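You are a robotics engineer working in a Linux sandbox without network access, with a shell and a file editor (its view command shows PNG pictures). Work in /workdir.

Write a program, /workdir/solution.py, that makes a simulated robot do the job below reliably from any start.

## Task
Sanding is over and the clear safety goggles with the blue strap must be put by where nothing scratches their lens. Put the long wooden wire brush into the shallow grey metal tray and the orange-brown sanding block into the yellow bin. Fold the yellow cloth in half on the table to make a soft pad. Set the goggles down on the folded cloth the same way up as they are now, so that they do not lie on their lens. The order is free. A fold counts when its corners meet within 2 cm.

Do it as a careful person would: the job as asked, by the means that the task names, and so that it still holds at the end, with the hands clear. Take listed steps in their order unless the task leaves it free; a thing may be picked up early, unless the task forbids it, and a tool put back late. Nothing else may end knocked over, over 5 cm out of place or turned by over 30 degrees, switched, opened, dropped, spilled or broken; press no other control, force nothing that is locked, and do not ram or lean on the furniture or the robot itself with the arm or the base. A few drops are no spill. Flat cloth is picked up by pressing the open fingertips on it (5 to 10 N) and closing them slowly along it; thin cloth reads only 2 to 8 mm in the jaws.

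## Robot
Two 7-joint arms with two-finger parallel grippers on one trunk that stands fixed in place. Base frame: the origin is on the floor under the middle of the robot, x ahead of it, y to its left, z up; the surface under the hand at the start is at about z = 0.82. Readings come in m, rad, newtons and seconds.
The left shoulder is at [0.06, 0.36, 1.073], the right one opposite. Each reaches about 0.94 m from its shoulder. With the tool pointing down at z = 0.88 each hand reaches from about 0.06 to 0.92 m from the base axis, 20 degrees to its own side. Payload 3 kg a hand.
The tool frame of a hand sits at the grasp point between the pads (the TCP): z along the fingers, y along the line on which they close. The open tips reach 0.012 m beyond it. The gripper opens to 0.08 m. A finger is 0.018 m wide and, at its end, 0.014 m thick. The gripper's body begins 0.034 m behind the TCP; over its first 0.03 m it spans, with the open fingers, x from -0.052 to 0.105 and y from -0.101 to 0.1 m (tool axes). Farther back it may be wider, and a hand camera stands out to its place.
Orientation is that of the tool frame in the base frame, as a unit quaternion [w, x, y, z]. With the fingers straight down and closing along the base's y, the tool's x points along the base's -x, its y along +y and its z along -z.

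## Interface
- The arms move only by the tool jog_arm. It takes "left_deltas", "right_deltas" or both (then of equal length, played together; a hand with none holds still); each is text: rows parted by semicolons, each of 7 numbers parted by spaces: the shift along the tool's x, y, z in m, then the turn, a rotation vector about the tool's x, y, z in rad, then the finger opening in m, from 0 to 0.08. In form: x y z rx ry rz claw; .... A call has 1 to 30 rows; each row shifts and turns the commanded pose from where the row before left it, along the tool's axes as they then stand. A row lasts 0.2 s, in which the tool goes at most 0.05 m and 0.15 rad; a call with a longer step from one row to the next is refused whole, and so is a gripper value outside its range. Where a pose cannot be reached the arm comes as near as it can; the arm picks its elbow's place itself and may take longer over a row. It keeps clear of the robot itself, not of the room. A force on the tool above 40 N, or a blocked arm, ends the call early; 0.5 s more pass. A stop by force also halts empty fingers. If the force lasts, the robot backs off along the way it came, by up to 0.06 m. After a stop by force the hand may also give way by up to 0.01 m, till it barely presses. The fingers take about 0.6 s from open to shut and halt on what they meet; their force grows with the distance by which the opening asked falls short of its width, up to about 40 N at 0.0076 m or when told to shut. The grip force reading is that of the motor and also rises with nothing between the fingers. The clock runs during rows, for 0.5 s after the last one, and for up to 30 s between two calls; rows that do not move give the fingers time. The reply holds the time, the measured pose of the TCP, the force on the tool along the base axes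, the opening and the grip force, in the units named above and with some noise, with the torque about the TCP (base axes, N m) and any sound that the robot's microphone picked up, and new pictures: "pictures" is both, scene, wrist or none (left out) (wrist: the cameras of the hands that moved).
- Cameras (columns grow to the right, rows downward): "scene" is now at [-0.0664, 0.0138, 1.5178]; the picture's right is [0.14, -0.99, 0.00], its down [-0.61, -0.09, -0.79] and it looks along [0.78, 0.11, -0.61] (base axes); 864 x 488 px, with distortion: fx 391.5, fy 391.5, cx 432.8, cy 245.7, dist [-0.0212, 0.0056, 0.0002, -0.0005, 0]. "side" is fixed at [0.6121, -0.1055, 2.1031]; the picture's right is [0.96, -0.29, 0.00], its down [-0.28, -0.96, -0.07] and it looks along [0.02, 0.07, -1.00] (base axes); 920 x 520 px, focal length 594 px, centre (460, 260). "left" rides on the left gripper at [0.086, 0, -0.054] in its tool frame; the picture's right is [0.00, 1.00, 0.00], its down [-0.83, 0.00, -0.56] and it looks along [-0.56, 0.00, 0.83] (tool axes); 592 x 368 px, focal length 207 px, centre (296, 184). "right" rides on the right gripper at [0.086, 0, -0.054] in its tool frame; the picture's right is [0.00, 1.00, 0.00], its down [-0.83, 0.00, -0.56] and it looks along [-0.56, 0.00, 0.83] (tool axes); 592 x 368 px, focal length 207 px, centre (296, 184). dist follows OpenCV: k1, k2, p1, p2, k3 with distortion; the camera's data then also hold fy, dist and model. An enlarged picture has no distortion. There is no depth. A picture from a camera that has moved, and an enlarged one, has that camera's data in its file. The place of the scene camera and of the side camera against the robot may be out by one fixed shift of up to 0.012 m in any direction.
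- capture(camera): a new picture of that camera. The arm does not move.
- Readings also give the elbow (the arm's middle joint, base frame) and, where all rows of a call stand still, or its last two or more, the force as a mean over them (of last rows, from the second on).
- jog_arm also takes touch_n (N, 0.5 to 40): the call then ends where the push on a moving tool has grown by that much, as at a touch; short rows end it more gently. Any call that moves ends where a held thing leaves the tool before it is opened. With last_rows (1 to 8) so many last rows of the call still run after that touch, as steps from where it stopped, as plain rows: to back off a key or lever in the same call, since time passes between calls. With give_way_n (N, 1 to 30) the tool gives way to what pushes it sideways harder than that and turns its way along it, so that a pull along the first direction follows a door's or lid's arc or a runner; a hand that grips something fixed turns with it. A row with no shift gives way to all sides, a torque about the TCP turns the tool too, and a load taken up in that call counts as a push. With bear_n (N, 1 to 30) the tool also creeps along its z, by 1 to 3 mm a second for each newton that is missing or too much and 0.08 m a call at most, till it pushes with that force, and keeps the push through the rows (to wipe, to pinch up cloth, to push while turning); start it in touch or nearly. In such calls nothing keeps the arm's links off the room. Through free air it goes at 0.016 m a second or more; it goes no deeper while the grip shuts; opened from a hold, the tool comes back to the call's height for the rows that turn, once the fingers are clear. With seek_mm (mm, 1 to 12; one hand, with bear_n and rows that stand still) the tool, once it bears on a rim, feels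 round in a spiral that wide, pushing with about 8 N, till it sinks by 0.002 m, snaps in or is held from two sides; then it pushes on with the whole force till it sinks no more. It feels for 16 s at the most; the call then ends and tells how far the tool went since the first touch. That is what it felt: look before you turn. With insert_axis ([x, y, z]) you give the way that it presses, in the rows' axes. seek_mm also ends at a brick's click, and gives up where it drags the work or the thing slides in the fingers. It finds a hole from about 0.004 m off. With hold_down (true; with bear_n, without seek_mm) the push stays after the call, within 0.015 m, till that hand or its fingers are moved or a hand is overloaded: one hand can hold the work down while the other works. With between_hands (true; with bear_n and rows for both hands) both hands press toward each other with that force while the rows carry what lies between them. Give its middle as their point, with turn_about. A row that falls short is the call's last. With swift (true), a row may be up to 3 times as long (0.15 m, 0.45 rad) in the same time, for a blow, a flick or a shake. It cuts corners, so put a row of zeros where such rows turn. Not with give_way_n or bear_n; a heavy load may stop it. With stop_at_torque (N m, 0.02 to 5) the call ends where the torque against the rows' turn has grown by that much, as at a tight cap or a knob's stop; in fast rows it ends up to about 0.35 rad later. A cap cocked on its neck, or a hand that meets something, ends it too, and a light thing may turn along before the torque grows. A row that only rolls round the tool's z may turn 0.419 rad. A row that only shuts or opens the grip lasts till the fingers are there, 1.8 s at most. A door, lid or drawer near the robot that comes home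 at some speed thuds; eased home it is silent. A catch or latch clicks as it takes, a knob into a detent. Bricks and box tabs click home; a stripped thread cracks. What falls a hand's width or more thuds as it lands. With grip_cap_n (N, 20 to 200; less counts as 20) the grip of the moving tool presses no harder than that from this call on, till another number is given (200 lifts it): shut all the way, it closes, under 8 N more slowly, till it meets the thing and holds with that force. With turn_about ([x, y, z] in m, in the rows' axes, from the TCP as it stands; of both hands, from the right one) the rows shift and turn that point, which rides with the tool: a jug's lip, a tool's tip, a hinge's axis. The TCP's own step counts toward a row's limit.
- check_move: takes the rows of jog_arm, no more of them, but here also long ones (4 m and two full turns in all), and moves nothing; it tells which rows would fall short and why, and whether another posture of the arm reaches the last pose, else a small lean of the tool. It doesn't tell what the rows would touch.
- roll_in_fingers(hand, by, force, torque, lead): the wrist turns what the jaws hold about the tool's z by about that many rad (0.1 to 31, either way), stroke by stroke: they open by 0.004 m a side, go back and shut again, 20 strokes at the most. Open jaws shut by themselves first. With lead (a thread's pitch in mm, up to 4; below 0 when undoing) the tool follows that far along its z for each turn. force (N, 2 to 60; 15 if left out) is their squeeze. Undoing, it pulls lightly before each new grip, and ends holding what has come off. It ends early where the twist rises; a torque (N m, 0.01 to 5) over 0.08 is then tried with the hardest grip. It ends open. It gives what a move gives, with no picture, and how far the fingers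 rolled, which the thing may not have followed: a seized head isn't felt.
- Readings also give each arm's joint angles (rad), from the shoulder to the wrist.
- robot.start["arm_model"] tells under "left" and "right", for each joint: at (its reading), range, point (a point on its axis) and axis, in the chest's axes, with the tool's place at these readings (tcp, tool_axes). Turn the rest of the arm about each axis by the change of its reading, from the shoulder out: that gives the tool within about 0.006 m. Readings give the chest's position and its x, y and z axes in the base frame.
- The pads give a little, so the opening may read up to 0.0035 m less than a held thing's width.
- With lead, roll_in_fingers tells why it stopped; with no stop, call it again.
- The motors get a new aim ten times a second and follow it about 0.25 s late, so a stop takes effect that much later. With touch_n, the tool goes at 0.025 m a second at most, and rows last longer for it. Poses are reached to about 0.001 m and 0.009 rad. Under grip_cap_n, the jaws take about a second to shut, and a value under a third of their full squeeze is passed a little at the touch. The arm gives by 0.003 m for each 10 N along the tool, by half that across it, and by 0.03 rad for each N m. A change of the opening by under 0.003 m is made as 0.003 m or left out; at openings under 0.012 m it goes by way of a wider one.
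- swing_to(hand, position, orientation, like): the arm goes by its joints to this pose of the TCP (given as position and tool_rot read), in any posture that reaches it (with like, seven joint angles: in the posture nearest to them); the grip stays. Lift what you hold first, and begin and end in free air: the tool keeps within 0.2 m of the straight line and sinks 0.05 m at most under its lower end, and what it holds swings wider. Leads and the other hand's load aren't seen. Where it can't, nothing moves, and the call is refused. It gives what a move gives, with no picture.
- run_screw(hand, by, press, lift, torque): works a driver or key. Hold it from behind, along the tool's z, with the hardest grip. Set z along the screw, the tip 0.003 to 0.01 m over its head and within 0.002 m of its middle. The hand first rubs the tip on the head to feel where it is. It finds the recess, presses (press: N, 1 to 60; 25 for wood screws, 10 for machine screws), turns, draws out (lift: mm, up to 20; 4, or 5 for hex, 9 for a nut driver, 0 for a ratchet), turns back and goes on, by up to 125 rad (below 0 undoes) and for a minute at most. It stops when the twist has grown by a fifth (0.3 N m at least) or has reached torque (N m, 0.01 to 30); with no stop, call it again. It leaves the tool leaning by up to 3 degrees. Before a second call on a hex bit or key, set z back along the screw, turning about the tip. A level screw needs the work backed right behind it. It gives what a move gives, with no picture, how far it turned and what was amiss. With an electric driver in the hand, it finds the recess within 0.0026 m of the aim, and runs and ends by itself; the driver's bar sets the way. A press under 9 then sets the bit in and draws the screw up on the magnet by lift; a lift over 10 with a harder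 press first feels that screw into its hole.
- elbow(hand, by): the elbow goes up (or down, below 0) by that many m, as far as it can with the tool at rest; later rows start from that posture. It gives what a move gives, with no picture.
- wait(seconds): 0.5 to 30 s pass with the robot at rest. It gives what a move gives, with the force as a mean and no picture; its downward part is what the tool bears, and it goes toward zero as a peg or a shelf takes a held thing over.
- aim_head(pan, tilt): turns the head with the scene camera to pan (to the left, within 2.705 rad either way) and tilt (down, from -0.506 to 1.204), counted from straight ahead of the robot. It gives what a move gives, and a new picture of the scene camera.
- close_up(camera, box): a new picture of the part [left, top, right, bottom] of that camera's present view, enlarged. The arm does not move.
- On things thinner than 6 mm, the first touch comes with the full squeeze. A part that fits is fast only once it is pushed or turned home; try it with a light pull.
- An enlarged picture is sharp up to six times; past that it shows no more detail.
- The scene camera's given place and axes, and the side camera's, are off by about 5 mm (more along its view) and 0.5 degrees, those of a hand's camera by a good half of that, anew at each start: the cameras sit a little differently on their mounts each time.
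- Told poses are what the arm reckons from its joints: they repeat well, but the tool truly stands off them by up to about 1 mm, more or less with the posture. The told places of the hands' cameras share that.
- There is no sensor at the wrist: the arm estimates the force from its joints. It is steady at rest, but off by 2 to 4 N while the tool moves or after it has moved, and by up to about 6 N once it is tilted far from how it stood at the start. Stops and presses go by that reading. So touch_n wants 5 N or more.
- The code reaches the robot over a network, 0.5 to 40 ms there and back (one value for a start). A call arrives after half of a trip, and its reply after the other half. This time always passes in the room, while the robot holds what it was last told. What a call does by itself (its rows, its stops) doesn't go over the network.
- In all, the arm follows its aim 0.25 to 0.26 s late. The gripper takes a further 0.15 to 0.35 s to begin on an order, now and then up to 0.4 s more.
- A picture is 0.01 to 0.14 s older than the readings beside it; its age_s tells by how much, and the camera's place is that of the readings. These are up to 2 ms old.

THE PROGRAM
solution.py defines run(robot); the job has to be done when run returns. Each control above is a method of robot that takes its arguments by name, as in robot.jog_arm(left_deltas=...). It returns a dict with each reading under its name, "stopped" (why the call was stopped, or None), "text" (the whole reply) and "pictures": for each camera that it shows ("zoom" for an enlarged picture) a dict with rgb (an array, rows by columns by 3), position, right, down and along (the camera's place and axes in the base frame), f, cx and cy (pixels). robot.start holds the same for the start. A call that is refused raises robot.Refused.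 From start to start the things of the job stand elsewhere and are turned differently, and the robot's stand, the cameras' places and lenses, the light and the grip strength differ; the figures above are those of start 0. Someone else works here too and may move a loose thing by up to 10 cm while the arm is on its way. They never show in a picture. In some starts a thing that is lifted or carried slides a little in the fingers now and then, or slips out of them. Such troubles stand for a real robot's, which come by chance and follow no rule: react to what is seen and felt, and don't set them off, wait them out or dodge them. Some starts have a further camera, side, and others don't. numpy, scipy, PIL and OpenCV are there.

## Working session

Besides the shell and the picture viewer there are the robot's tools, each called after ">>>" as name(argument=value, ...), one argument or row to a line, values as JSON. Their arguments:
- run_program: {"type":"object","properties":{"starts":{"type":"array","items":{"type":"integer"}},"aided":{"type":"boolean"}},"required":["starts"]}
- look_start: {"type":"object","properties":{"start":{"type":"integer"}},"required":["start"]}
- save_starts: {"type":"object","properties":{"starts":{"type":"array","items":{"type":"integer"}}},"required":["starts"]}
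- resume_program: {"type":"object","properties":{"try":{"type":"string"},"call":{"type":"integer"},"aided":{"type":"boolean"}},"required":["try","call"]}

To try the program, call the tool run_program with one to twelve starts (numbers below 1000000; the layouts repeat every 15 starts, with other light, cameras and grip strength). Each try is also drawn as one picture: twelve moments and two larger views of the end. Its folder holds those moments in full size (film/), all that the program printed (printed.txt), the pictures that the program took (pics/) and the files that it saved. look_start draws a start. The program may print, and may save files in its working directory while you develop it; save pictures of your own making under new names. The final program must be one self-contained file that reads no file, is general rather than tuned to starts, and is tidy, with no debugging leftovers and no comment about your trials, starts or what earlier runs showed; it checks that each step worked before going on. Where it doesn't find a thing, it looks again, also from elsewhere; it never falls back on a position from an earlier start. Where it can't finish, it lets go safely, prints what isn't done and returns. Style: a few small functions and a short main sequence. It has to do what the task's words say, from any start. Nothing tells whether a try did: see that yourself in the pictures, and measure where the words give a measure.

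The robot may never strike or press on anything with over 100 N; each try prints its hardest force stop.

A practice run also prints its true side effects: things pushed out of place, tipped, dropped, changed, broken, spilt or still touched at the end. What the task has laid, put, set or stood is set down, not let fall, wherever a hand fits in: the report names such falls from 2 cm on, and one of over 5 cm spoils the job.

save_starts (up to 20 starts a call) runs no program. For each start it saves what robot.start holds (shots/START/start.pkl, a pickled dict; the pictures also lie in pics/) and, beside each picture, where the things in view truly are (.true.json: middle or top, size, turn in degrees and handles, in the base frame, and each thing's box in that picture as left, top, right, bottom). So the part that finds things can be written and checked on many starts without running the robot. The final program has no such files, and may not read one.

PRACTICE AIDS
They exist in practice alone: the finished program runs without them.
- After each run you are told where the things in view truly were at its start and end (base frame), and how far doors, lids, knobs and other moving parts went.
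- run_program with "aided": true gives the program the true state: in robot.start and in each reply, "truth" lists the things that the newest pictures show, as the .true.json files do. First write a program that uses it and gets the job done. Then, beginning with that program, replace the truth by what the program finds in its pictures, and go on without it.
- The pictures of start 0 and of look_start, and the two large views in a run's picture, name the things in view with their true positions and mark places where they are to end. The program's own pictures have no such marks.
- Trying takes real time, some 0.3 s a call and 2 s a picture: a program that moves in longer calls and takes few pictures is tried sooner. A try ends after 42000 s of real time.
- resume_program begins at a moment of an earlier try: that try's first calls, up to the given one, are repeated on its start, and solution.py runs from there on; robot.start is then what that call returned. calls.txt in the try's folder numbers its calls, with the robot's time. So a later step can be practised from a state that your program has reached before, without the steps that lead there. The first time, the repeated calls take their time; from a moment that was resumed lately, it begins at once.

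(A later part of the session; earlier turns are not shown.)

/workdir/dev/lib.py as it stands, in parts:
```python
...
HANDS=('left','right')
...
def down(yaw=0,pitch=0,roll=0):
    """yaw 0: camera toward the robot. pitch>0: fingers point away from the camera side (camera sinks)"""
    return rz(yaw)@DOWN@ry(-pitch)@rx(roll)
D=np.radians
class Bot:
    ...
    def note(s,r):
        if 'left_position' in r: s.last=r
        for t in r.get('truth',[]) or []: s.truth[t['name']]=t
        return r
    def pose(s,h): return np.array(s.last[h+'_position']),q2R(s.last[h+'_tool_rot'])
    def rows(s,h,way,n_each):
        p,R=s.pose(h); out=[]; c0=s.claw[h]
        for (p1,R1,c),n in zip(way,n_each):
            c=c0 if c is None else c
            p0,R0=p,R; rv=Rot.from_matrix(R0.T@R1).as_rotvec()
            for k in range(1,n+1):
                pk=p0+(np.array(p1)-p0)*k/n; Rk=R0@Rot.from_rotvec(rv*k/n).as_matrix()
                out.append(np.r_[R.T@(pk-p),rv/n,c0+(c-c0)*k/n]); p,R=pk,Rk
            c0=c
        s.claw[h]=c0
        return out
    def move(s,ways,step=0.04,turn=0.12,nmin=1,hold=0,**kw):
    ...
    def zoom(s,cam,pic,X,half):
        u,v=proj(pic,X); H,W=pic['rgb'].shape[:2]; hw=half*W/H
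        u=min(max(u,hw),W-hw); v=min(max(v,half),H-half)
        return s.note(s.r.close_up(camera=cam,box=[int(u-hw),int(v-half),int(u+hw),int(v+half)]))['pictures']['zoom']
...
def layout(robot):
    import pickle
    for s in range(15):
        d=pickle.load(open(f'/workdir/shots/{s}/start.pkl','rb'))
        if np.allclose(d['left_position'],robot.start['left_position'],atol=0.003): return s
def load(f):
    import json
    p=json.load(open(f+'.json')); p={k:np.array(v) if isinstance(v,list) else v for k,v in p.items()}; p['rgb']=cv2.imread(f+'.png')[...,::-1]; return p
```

View /workdir/dev/m.jpg

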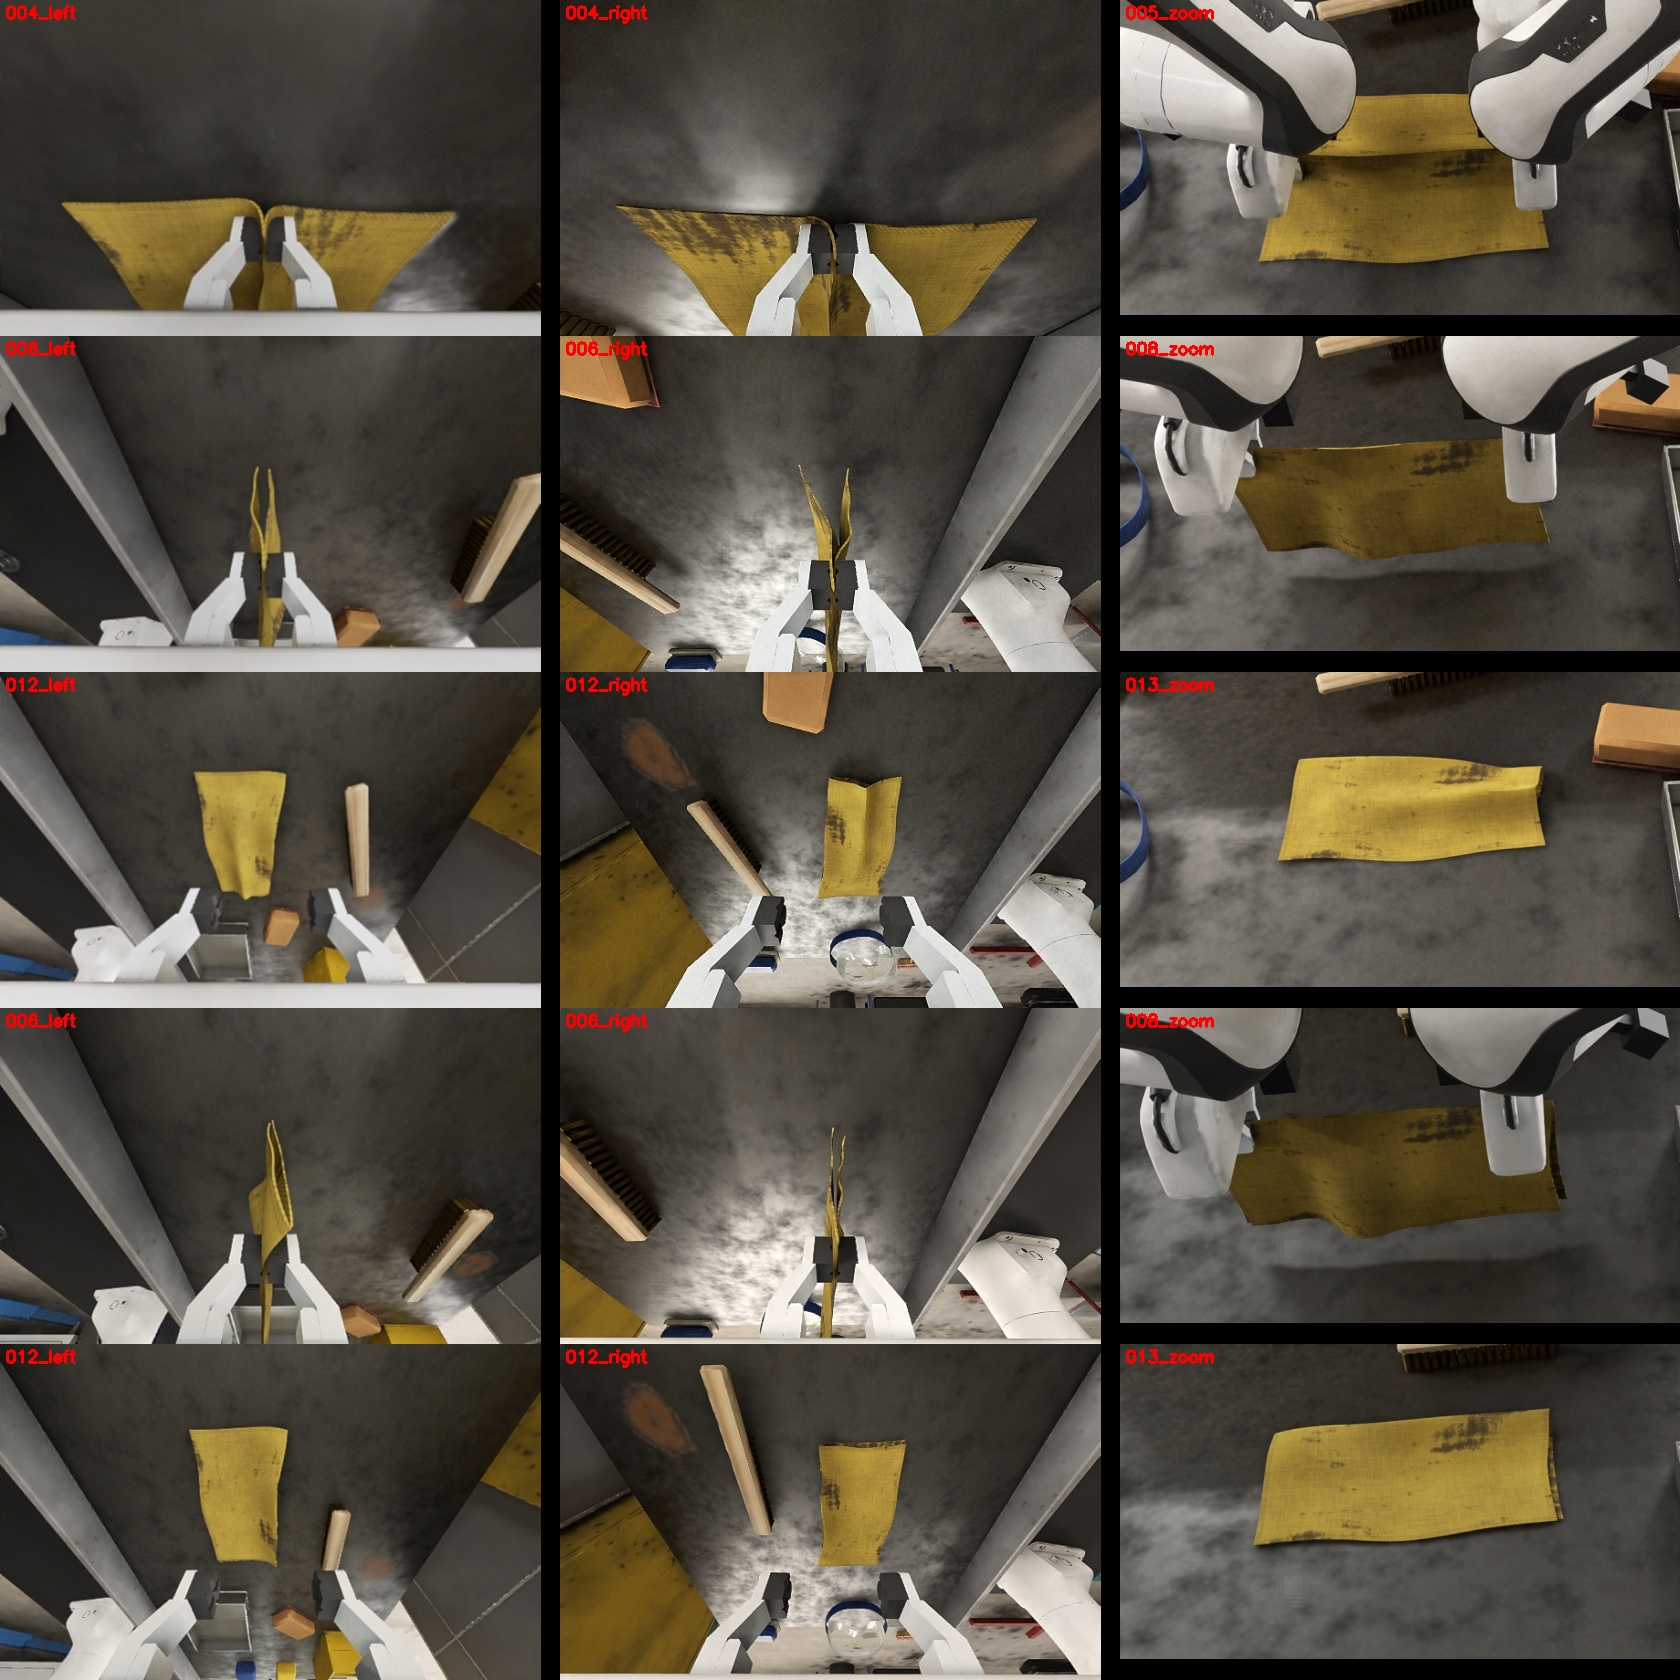

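```bash
cd /workdir; sed -i 's/out.append(np.r_\[R.T@(pk-p),rv\/n,c0+(c-c0)\*k\/n\])/out.append(np.r_[R.T@(pk-p),rv\/n,np.clip(c0+(c-c0)*k\/n,0,0.08)])/' dev/lib.py; cat > solution.py <<'E'
import sys; sys.path.insert(0,'/workdir/dev')
from lib import *
import time
def run(robot):
    b=Bot(robot); t0=time.time(); lay=layout(robot); rng=np.random.default_rng(lay+100)
    sc=robot.start['pictures']['scene']
    C=np.array(b.truth['polishing cloth']['own_corners']); fr,fl,nl,nr=C
    def look(tag):
        b.zoom('scene',sc,C.mean(0)+[0,0,0.03],60)
        t=b.truth['polishing cloth']; c=np.array(t['own_corners'])
        print(tag,np.round((c-C)[:,0]*1000),'gap',np.round(1000*np.linalg.norm((c[:2]-c[[3,2]]),axis=1)),t['top_z'],t['lies_open'],[b.last[h+'_grip_width'] for h in HANDS],[b.last[h+'_ft_force'][1] for h in HANDS])
    up=np.array([0,0,1.]); X=np.array([1.,0,0]); Y={'left':np.array([0,1.,0]),'right':np.array([0,-1.,0])}
    st=[0,0.002,0.004][lay%3]; iy=0.025; n=10; w=[0.06,0.075][lay//3%2]
    print('st',st,'w',w)
    R={'left':down(D(-90)),'right':down(D(90))}
    P={'left':(fl+nl)/2+[0,-iy,0],'right':(fr+nr)/2+[0,iy,0]}
    for h in HANDS: P[h][:2]+=rng.uniform(-0.003,0.003,2)
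    b.move({h:[(P[h]+up*0.15,R[h],w),(P[h]+up*0.016,R[h],w)] for h in HANDS})
    r=b.move({h:[(b.pose(h)[0],b.pose(h)[1],w)] for h in HANDS},nmin=5,bear_n=8)
    rows='; '.join(f'0 0 0 0 0 {0.003*(-1)**k} {w*(1-k/n):.4f}' for k in range(1,n+1))+'; 0 0 0 0 0 0 0'
    r=b.note(robot.jog_arm(left_deltas=rows,right_deltas=rows,bear_n=8,pictures='wrist')); b.claw={h:0 for h in HANDS}
    look('closed')
    P={h:P[h]+Y[h]*st for h in HANDS}
    b.move({h:[(P[h]+up*0.145,R[h],0.0),(P[h]+up*0.145-X*0.11,R[h],0.0)] for h in HANDS},step=0.015,hold=4,pictures='wrist')
    look('lift')
    b.move({h:[(P[h]+up*z+X*x,R[h],0.0) for x,z in ((-0.09,0.125),(-0.03,0.104),(0.03,0.064),(0.075,0.03),(0.09,0.024))] for h in HANDS},step=0.012,pictures='wrist')
    b.move({h:[(b.pose(h)[0],R[h],0.05)] for h in HANDS},nmin=1)
    b.move({h:[(b.pose(h)[0]+up*0.12+Y[h]*0.05-X*0.045,R[h],0.08)] for h in HANDS},step=0.03,pictures='wrist')
    look('up')
E
```

```text
(no output)
```

>>> run_program(
  starts=[15,16,17,18,19,20,22,23,25,26],
  aided=true,
)

```text
start 15: the program crashed; ended at 0 s after 0 calls; force stops 0; side effects: none; picture: runs/008_start15/film.png
truly, at the start (base frame, m): wire brush middle [0.852, 0.223, 0.839], turned 51.0 degrees; silver plug tray top [0.644, -0.3, 0.824], turned 90.0 degrees; sanding block middle [0.88, -0.091, 0.837], turned -30.0 degrees; parts bin middle [0.896, -0.365, 0.87], turned -157.0 degrees; polishing cloth middle [0.599, 0.032, 0.821], its own corners [[0.732, -0.105, 0.821], [0.736, 0.156, 0.821], [0.473, 0.163, 0.821], [0.469, -0.098, 0.821]], 100% lying open; body repair table top top [0.71, -0.2, 0.82], turned 90.0 degrees; safety goggles middle [0.609, 0.33, 0.857], turned 111.0 degrees; plug tray middle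 [0.644, -0.3, 0.837], turned 90.0 degrees
truly, at the end (base frame, m): wire brush middle [0.852, 0.223, 0.839], turned 51.0 degrees; silver plug tray top [0.644, -0.3, 0.824], turned 90.0 degrees; sanding block middle [0.88, -0.091, 0.837], turned -30.0 degrees; parts bin middle [0.896, -0.365, 0.87], turned -157.0 degrees; polishing cloth middle [0.599, 0.032, 0.821], its own corners [[0.732, -0.105, 0.821], [0.736, 0.156, 0.821], [0.473, 0.163, 0.821], [0.469, -0.098, 0.821]], 100% lying open; body repair table top top [0.71, -0.2, 0.82], turned 90.0 degrees; safety goggles middle [0.609, 0.33, 0.857], turned 111.0 degrees; plug tray middle [0.644, -0.3, 0.837], turned 90.0 degrees
Traceback (most recent call last):
  File "solution.py", line 5, in run
    b=Bot(robot); t0=time.time(); lay=layout(robot); rng=np.random.default_rng(lay+100)
                                                                               ~~~^~~~
TypeError: unsupported operand type(s) for +: 'NoneType' and 'int'

start 16: the program crashed; ended at 0 s after 0 calls; force stops 0; side effects: none; picture: runs/008_start16/film.png
truly, at the start (base frame, m): wire brush middle [0.892, 0.23, 0.839], turned -37.0 degrees; silver plug tray top [0.665, -0.3, 0.824], turned 90.0 degrees; sanding block middle [0.83, 0.042, 0.837], turned 47.0 degrees; parts bin middle [0.888, -0.324, 0.87], turned 28.0 degrees; polishing cloth middle [0.599, 0.032, 0.821], its own corners [[0.732, -0.105, 0.821], [0.736, 0.156, 0.821], [0.473, 0.163, 0.821], [0.469, -0.098, 0.821]], 100% lying open; body repair table top top [0.71, -0.2, 0.82], turned 90.0 degrees; safety goggles middle [0.661, 0.373, 0.857], turned -26.0 degrees; plug tray middle [0.665, -0.3, 0.837], turned 90.0 degrees
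truly, at the end (base frame, m): wire brush middle [0.892, 0.23, 0.839], turned -37.0 degrees; silver plug tray top [0.665, -0.3, 0.824], turned 90.0 degrees; sanding block middle [0.83, 0.042, 0.837], turned 47.0 degrees; parts bin middle [0.888, -0.324, 0.87], turned 28.0 degrees; polishing cloth middle [0.599, 0.032, 0.821], its own corners [[0.732, -0.105, 0.821], [0.736, 0.156, 0.821], [0.473, 0.163, 0.821], [0.469, -0.098, 0.821]], 100% lying open; body repair table top top [0.71, -0.2, 0.82], turned 90.0 degrees; safety goggles middle [0.661, 0.373, 0.857], turned -26.0 degrees; plug tray middle [0.665, -0.3, 0.837], turned 90.0 degrees
Traceback (most recent call last):
  File "solution.py", line 5, in run
    b=Bot(robot); t0=time.time(); lay=layout(robot); rng=np.random.default_rng(lay+100)
                                                                               ~~~^~~~
TypeError: unsupported operand type(s) for +: 'NoneType' and 'int'

start 17: the program crashed; ended at 0 s after 0 calls; force stops 0; side effects: none; picture: runs/008_start17/film.png
truly, at the start (base frame, m): wire brush middle [0.834, 0.076, 0.839], turned -35.0 degrees; silver plug tray top [0.527, -0.4, 0.824], turned 90.0 degrees; sanding block middle [0.744, -0.091, 0.837], turned 70.0 degrees; parts bin middle [0.756, -0.341, 0.87], turned -137.0 degrees; polishing cloth middle [0.499, -0.069, 0.821], its own corners [[0.632, -0.205, 0.821], [0.636, 0.055, 0.821], [0.373, 0.062, 0.821], [0.369, -0.198, 0.821]], 100% lying open; body repair table top top [0.61, -0.3, 0.82], turned 90.0 degrees; safety goggles middle [0.538, 0.246, 0.857], turned -113.0 degrees; wheel weight middle [0.697, -0.286, 0.827], turned -125.0 degrees; wheel weight middle [0.731, -0.246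, 0.827], turned -126.0 degrees; wheel weight middle [0.73, -0.313, 0.827], turned -136.0 degrees; plug tray middle [0.527, -0.4, 0.837], turned 90.0 degrees; wheel weight middle [0.762, -0.28, 0.827], turned -148.0 degrees
truly, at the end (base frame, m): wire brush middle [0.834, 0.076, 0.839], turned -35.0 degrees; silver plug tray top [0.527, -0.4, 0.824], turned 90.0 degrees; sanding block middle [0.744, -0.091, 0.837], turned 70.0 degrees; parts bin middle [0.756, -0.341, 0.87], turned -137.0 degrees; polishing cloth middle [0.499, -0.069, 0.821], its own corners [[0.632, -0.205, 0.821], [0.636, 0.055, 0.821], [0.373, 0.062, 0.821], [0.369, -0.198, 0.821]], 100% lying open; body repair table top top [0.61, -0.3, 0.82], turned 90.0 degrees; safety goggles middle [0.538, 0.246, 0.857], turned -113.0 degrees; wheel weight middle [0.697, -0.286, 0.827], turned -125.0 degrees; wheel weight middle [0.731, -0.246, 0.827], turned -126.0 degrees; wheel weight middle [0.73, -0.313, 0.827], turned -136.0 degrees; plug tray middle [0.527, -0.4, 0.837], turned 90.0 degrees; wheel weight middle [0.762, -0.28, 0.827], turned -148.0 degrees
Traceback (most recent call last):
  File "solution.py", line 5, in run
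    b=Bot(robot); t0=time.time(); lay=layout(robot); rng=np.random.default_rng(lay+100)
                                                                               ~~~^~~~
TypeError: unsupported operand type(s) for +: 'NoneType' and 'int'

start 18: the program crashed; ended at 0 s after 0 calls; force stops 0; side effects: none; picture: runs/008_start18/film.png
truly, at the start (base frame, m): wire brush middle [0.829, 0.208, 0.839], turned 75.0 degrees; silver plug tray top [0.5, -0.275, 0.824], turned 90.0 degrees; sanding block middle [0.871, -0.073, 0.837], turned 163.0 degrees; parts bin middle [0.784, -0.283, 0.87], turned -79.0 degrees; polishing cloth middle [0.549, 0.082, 0.821], its own corners [[0.682, -0.055, 0.821], [0.686, 0.206, 0.821], [0.423, 0.213, 0.821], [0.419, -0.048, 0.821]], 100% lying open; body repair table top top [0.66, -0.15, 0.82], turned 90.0 degrees; safety goggles middle [0.533, 0.397, 0.857], turned 134.0 degrees; plug tray middle [0.5, -0.275, 0.837], turned 90.0 degrees; wheel weight middle [0.691, -0.253, 0.827], turned -69.0 degrees; wheel weight middle [0.736, -0.245, 0.827], turned -91.0 degrees; wheel weight middle [0.706, -0.303, 0.827], turned -67.0 degrees; wheel weight middle [0.747, -0.29, 0.827], turned -78.0 degrees
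truly, at the end (base frame, m): wire brush middle [0.829, 0.208, 0.839], turned 75.0 degrees; silver plug tray top [0.5, -0.275, 0.824], turned 90.0 degrees; sanding block middle [0.871, -0.073, 0.837], turned 163.0 degrees; parts bin middle [0.784, -0.283, 0.87], turned -79.0 degrees; polishing cloth middle [0.549, 0.082, 0.821], its own corners [[0.682, -0.055, 0.821], [0.686, 0.206, 0.821], [0.423, 0.213, 0.821], [0.419, -0.048, 0.821]], 100% lying open; body repair table top top [0.66, -0.15, 0.82], turned 90.0 degrees; safety goggles middle [0.533, 0.397, 0.857], turned 134.0 degrees; plug tray middle [0.5, -0.275, 0.837], turned 90.0 degrees; wheel weight middle [0.691, -0.253, 0.827], turned -69.0 degrees; wheel weight middle [0.736, -0.245, 0.827], turned -91.0 degrees; wheel weight middle [0.706, -0.303, 0.827], turned -67.0 degrees; wheel weight middle [0.747, -0.29, 0.827], turned -78.0 degrees
Traceback (most recent call last):
  File "solution.py", line 5, in run
    b=Bot(robot); t0=time.time(); lay=layout(robot); rng=np.random.default_rng(lay+100)
                                                                               ~~~^~~~
TypeError: unsupported operand type(s) for +: 'NoneType' and 'int'

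start 19: the program crashed; ended at 0 s after 0 calls; force stops 0; side effects: none; picture: runs/008_start19/film.png
truly, at the start (base frame, m): wire brush middle [0.853, 0.219, 0.839], turned 27.0 degrees; silver plug tray top [0.617, -0.25, 0.824], turned 90.0 degrees; sanding block middle [0.762, 0.037, 0.837], turned 141.0 degrees; parts bin middle [0.828, -0.401, 0.87], turned -20.0 degrees; polishing cloth middle [0.549, 0.082, 0.821], its own corners [[0.682, -0.055, 0.821], [0.686, 0.206, 0.821], [0.423, 0.213, 0.821], [0.419, -0.048, 0.821]], 100% lying open; body repair table top top [0.66, -0.15, 0.82], turned 90.0 degrees; safety goggles middle [0.459, 0.414, 0.857], turned -143.0 degrees; plug tray middle [0.617, -0.25, 0.837], turned 90.0 degrees; felt pad middle [0.85, 0.48, 0.84], turned -180.0 degrees
truly, at the end (base frame, m): wire brush middle [0.853, 0.219, 0.839], turned 27.0 degrees; silver plug tray top [0.617, -0.25, 0.824], turned 90.0 degrees; sanding block middle [0.762, 0.037, 0.837], turned 141.0 degrees; parts bin middle [0.828, -0.401, 0.87], turned -20.0 degrees; polishing cloth middle [0.549, 0.082, 0.821], its own corners [[0.682, -0.055, 0.821], [0.686, 0.206, 0.821], [0.423, 0.213, 0.821], [0.419, -0.048, 0.821]], 100% lying open; body repair table top top [0.66, -0.15, 0.82], turned 90.0 degrees; safety goggles middle [0.459, 0.414, 0.857], turned -143.0 degrees; plug tray middle [0.617, -0.25, 0.837], turned 90.0 degrees; felt pad middle [0.85, 0.48, 0.84], turned -180.0 degrees
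Traceback (most recent call last):
  File "solution.py", line 5, in run
    b=Bot(robot); t0=time.time(); lay=layout(robot); rng=np.random.default_rng(lay+100)
                                                                               ~~~^~~~
TypeError: unsupported operand type(s) for +: 'NoneType' and 'int'

start 20: the program crashed; ended at 0 s after 0 calls; force stops 0; side effects: none; picture: runs/008_start20/film.png
truly, at the start (base frame, m): wire brush middle [0.814, 0.205, 0.839], turned 26.0 degrees; silver plug tray top [0.57, -0.25, 0.824], turned 90.0 degrees; sanding block middle [0.775, 0.046, 0.837], turned -51.0 degrees; parts bin middle [0.766, -0.483, 0.87], turned -84.0 degrees; polishing cloth middle [0.549, 0.082, 0.821], its own corners [[0.682, -0.055, 0.821], [0.686, 0.206, 0.821], [0.423, 0.213, 0.821], [0.419, -0.048, 0.821]], 100% lying open; body repair table top top [0.66, -0.15, 0.82], turned 90.0 degrees; safety goggles middle [0.455, 0.379, 0.857], turned 147.0 degrees; plug tray middle [0.57, -0.25, 0.837], turned 90.0 degrees; wheel weight middle [0.728, -0.487, 0.827], turned -83.0 degrees; wheel weight middle [0.687, -0.497, 0.827], turned -72.0 degrees
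truly, at the end (base frame, m): wire brush middle [0.814, 0.205, 0.839], turned 26.0 degrees; silver plug tray top [0.57, -0.25, 0.824], turned 90.0 degrees; sanding block middle [0.775, 0.046, 0.837], turned -51.0 degrees; parts bin middle [0.766, -0.483, 0.87], turned -84.0 degrees; polishing cloth middle [0.549, 0.082, 0.821], its own corners [[0.682, -0.055, 0.821], [0.686, 0.206, 0.821], [0.423, 0.213, 0.821], [0.419, -0.048, 0.821]], 100% lying open; body repair table top top [0.66, -0.15, 0.82], turned 90.0 degrees; safety goggles middle [0.455, 0.379, 0.857], turned 147.0 degrees; plug tray middle [0.57, -0.25, 0.837], turned 90.0 degrees; wheel weight middle [0.728, -0.487, 0.827], turned -83.0 degrees; wheel weight middle [0.687, -0.497, 0.827], turned -72.0 degrees
Traceback (most recent call last):
  File "solution.py", line 5, in run
    b=Bot(robot); t0=time.time(); lay=layout(robot); rng=np.random.default_rng(lay+100)
                                                                               ~~~^~~~
TypeError: unsupported operand type(s) for +: 'NoneType' and 'int'

start 22: the program crashed; ended at 0 s after 0 calls; force stops 0; side effects: none; picture: runs/008_start22/film.png
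truly, at the start (base frame, m): wire brush middle [0.742, 0.141, 0.839], turned -73.0 degrees; silver plug tray top [0.45, -0.246, 0.824], turned 90.0 degrees; sanding block middle [0.618, -0.112, 0.837], turned 77.0 degrees; parts bin middle [0.829, -0.351, 0.87], turned 69.0 degrees; polishing cloth middle [0.499, 0.131, 0.821], its own corners [[0.632, -0.005, 0.821], [0.636, 0.255, 0.821], [0.373, 0.262, 0.821], [0.369, 0.002, 0.821]], 100% lying open; body repair table top top [0.61, -0.1, 0.82], turned 90.0 degrees; safety goggles middle [0.503, 0.469, 0.857], turned -156.0 degrees
truly, at the end (base frame, m): wire brush middle [0.742, 0.141, 0.839], turned -73.0 degrees; silver plug tray top [0.45, -0.246, 0.824], turned 90.0 degrees; sanding block middle [0.618, -0.112, 0.837], turned 77.0 degrees; parts bin middle [0.829, -0.351, 0.87], turned 69.0 degrees; polishing cloth middle [0.499, 0.131, 0.821], its own corners [[0.632, -0.005, 0.821], [0.636, 0.255, 0.821], [0.373, 0.262, 0.821], [0.369, 0.002, 0.821]], 100% lying open; body repair table top top [0.61, -0.1, 0.82], turned 90.0 degrees; safety goggles middle [0.503, 0.469, 0.857], turned -156.0 degrees
Traceback (most recent call last):
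  File "solution.py", line 5, in run
    b=Bot(robot); t0=time.time(); lay=layout(robot); rng=np.random.default_rng(lay+100)
                                                                               ~~~^~~~
TypeError: unsupported operand type(s) for +: 'NoneType' and 'int'

start 23: the program crashed; ended at 0 s after 0 calls; force stops 0; side effects: none; picture: runs/008_start23/film.png
truly, at the start (base frame, m): wire brush middle [0.737, 0.155, 0.839], turned -39.0 degrees; silver plug tray top [0.581, -0.2, 0.824], turned 90.0 degrees; sanding block middle [0.743, -0.036, 0.837], turned -134.0 degrees; parts bin middle [0.784, -0.284, 0.87], turned -177.0 degrees; polishing cloth middle [0.499, 0.131, 0.821], its own corners [[0.632, -0.005, 0.821], [0.636, 0.255, 0.821], [0.373, 0.262, 0.821], [0.369, 0.002, 0.821]], 100% lying open; body repair table top top [0.61, -0.1, 0.82], turned 90.0 degrees; safety goggles middle [0.595, 0.431, 0.857], turned -178.0 degrees; plug tray middle [0.581, -0.2, 0.837], turned 90.0 degrees; wheel weight middle [0.774, -0.204, 0.827], turned -165.0 degrees; wheel weight middle [0.781, -0.246, 0.827], turned -176.0 degrees; felt pad middle [0.8, 0.53, 0.84], turned -180.0 degrees
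truly, at the end (base frame, m): wire brush middle [0.737, 0.155, 0.839], turned -39.0 degrees; silver plug tray top [0.581, -0.2, 0.824], turned 90.0 degrees; sanding block middle [0.743, -0.036, 0.837], turned -134.0 degrees; parts bin middle [0.784, -0.284, 0.87], turned -177.0 degrees; polishing cloth middle [0.499, 0.131, 0.821], its own corners [[0.632, -0.005, 0.821], [0.636, 0.255, 0.821], [0.373, 0.262, 0.821], [0.369, 0.002, 0.821]], 100% lying open; body repair table top top [0.61, -0.1, 0.82], turned 90.0 degrees; safety goggles middle [0.595, 0.431, 0.857], turned -178.0 degrees; plug tray middle [0.581, -0.2, 0.837], turned 90.0 degrees; wheel weight middle [0.774, -0.204, 0.827], turned -165.0 degrees; wheel weight middle [0.781, -0.246, 0.827], turned -176.0 degrees; felt pad middle [0.8, 0.53, 0.84], turned -180.0 degrees
Traceback (most recent call last):
  File "solution.py", line 5, in run
    b=Bot(robot); t0=time.time(); lay=layout(robot); rng=np.random.default_rng(lay+100)
                                                                               ~~~^~~~
TypeError: unsupported operand type(s) for +: 'NoneType' and 'int'

start 25: the program crashed; ended at 0 s after 0 calls; force stops 0; side effects: none; picture: runs/008_start25/film.png
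truly, at the start (base frame, m): wire brush middle [0.708, 0.034, 0.839], turned 92.0 degrees; silver plug tray top [0.45, -0.234, 0.824], turned 90.0 degrees; sanding block middle [0.656, -0.23, 0.837], turned 134.0 degrees; parts bin middle [0.826, -0.421, 0.87], turned -3.0 degrees; polishing cloth middle [0.499, 0.131, 0.821], its own corners [[0.632, -0.005, 0.821], [0.636, 0.255, 0.821], [0.373, 0.262, 0.821], [0.369, 0.002, 0.821]], 100% lying open; body repair table top top [0.61, -0.1, 0.82], turned 90.0 degrees; safety goggles middle [0.52, 0.484, 0.857], turned -177.0 degrees; plug tray middle [0.45, -0.234, 0.837], turned 90.0 degrees; felt pad middle [0.8, 0.53, 0.84], turned -180.0 degrees
truly, at the end (base frame, m): wire brush middle [0.708, 0.034, 0.839], turned 92.0 degrees; silver plug tray top [0.45, -0.234, 0.824], turned 90.0 degrees; sanding block middle [0.656, -0.23, 0.837], turned 134.0 degrees; parts bin middle [0.826, -0.421, 0.87], turned -3.0 degrees; polishing cloth middle [0.499, 0.131, 0.821], its own corners [[0.632, -0.005, 0.821], [0.636, 0.255, 0.821], [0.373, 0.262, 0.821], [0.369, 0.002, 0.821]], 100% lying open; body repair table top top [0.61, -0.1, 0.82], turned 90.0 degrees; safety goggles middle [0.52, 0.484, 0.857], turned -177.0 degrees; plug tray middle [0.45, -0.234, 0.837], turned 90.0 degrees; felt pad middle [0.8, 0.53, 0.84], turned -180.0 degrees
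Traceback (most recent call last):
  File "solution.py", line 5, in run
    b=Bot(robot); t0=time.time(); lay=layout(robot); rng=np.random.default_rng(lay+100)
                                                                               ~~~^~~~
TypeError: unsupported operand type(s) for +: 'NoneType' and 'int'

start 26: the program crashed; ended at 0 s after 0 calls; force stops 0; side effects: none; picture: runs/008_start26/film.png
truly, at the start (base frame, m): wire brush middle [0.891, 0.02, 0.839], turned -163.0 degrees; silver plug tray top [0.686, -0.4, 0.824], turned 90.0 degrees; sanding block middle [0.926, -0.196, 0.837], turned -177.0 degrees; parts bin middle [0.898, -0.417, 0.87], turned 92.0 degrees; polishing cloth middle [0.599, -0.068, 0.821], its own corners [[0.732, -0.205, 0.821], [0.736, 0.056, 0.821], [0.473, 0.063, 0.821], [0.469, -0.198, 0.821]], 100% lying open; body repair table top top [0.71, -0.3, 0.82], turned 90.0 degrees; safety goggles middle [0.64, 0.264, 0.857], turned -12.0 degrees; plug tray middle [0.686, -0.4, 0.837], turned 90.0 degrees; felt pad middle [0.9, 0.33, 0.84], turned -180.0 degrees
truly, at the end (base frame, m): wire brush middle [0.891, 0.02, 0.839], turned -163.0 degrees; silver plug tray top [0.686, -0.4, 0.824], turned 90.0 degrees; sanding block middle [0.926, -0.196, 0.837], turned -177.0 degrees; parts bin middle [0.898, -0.417, 0.87], turned 92.0 degrees; polishing cloth middle [0.599, -0.068, 0.821], its own corners [[0.732, -0.205, 0.821], [0.736, 0.056, 0.821], [0.473, 0.063, 0.821], [0.469, -0.198, 0.821]], 100% lying open; body repair table top top [0.71, -0.3, 0.82], turned 90.0 degrees; safety goggles middle [0.64, 0.264, 0.857], turned -12.0 degrees; plug tray middle [0.686, -0.4, 0.837],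 turned 90.0 degrees; felt pad middle [0.9, 0.33, 0.84], turned -180.0 degrees
Traceback (most recent call last):
  File "solution.py", line 5, in run
    b=Bot(robot); t0=time.time(); lay=layout(robot); rng=np.random.default_rng(lay+100)
                                                                               ~~~^~~~
TypeError: unsupported operand type(s) for +: 'NoneType' and 'int'
```

```bash
cd /workdir; cat >> dev/lib.py <<'E'
def layout(robot):
    G=[(0.609,0.33),(0.661,0.373),(0.538,0.246),(0.533,0.397),(0.459,0.414),(0.455,0.379),(0.51,0.365),(0.503,0.469),(0.595,0.431),(0.582,0.337),(0.52,0.484),(0.64,0.264),(0.518,0.402),(0.556,0.281),(0.521,0.272)]
    g=[t for t in robot.start['truth'] if t['name']=='safety goggles'][0]['centre'][:2]
    return int(np.argmin(np.linalg.norm(np.array(G)-g,axis=1)))
E
python3 -c "
import sys,json; sys.path.insert(0,'dev')
from lib import *
class R: start={'truth':json.load(open('shots/7/pics/000_scene.true.json'))['things']}
print(layout(R))"
```

```text
7
```

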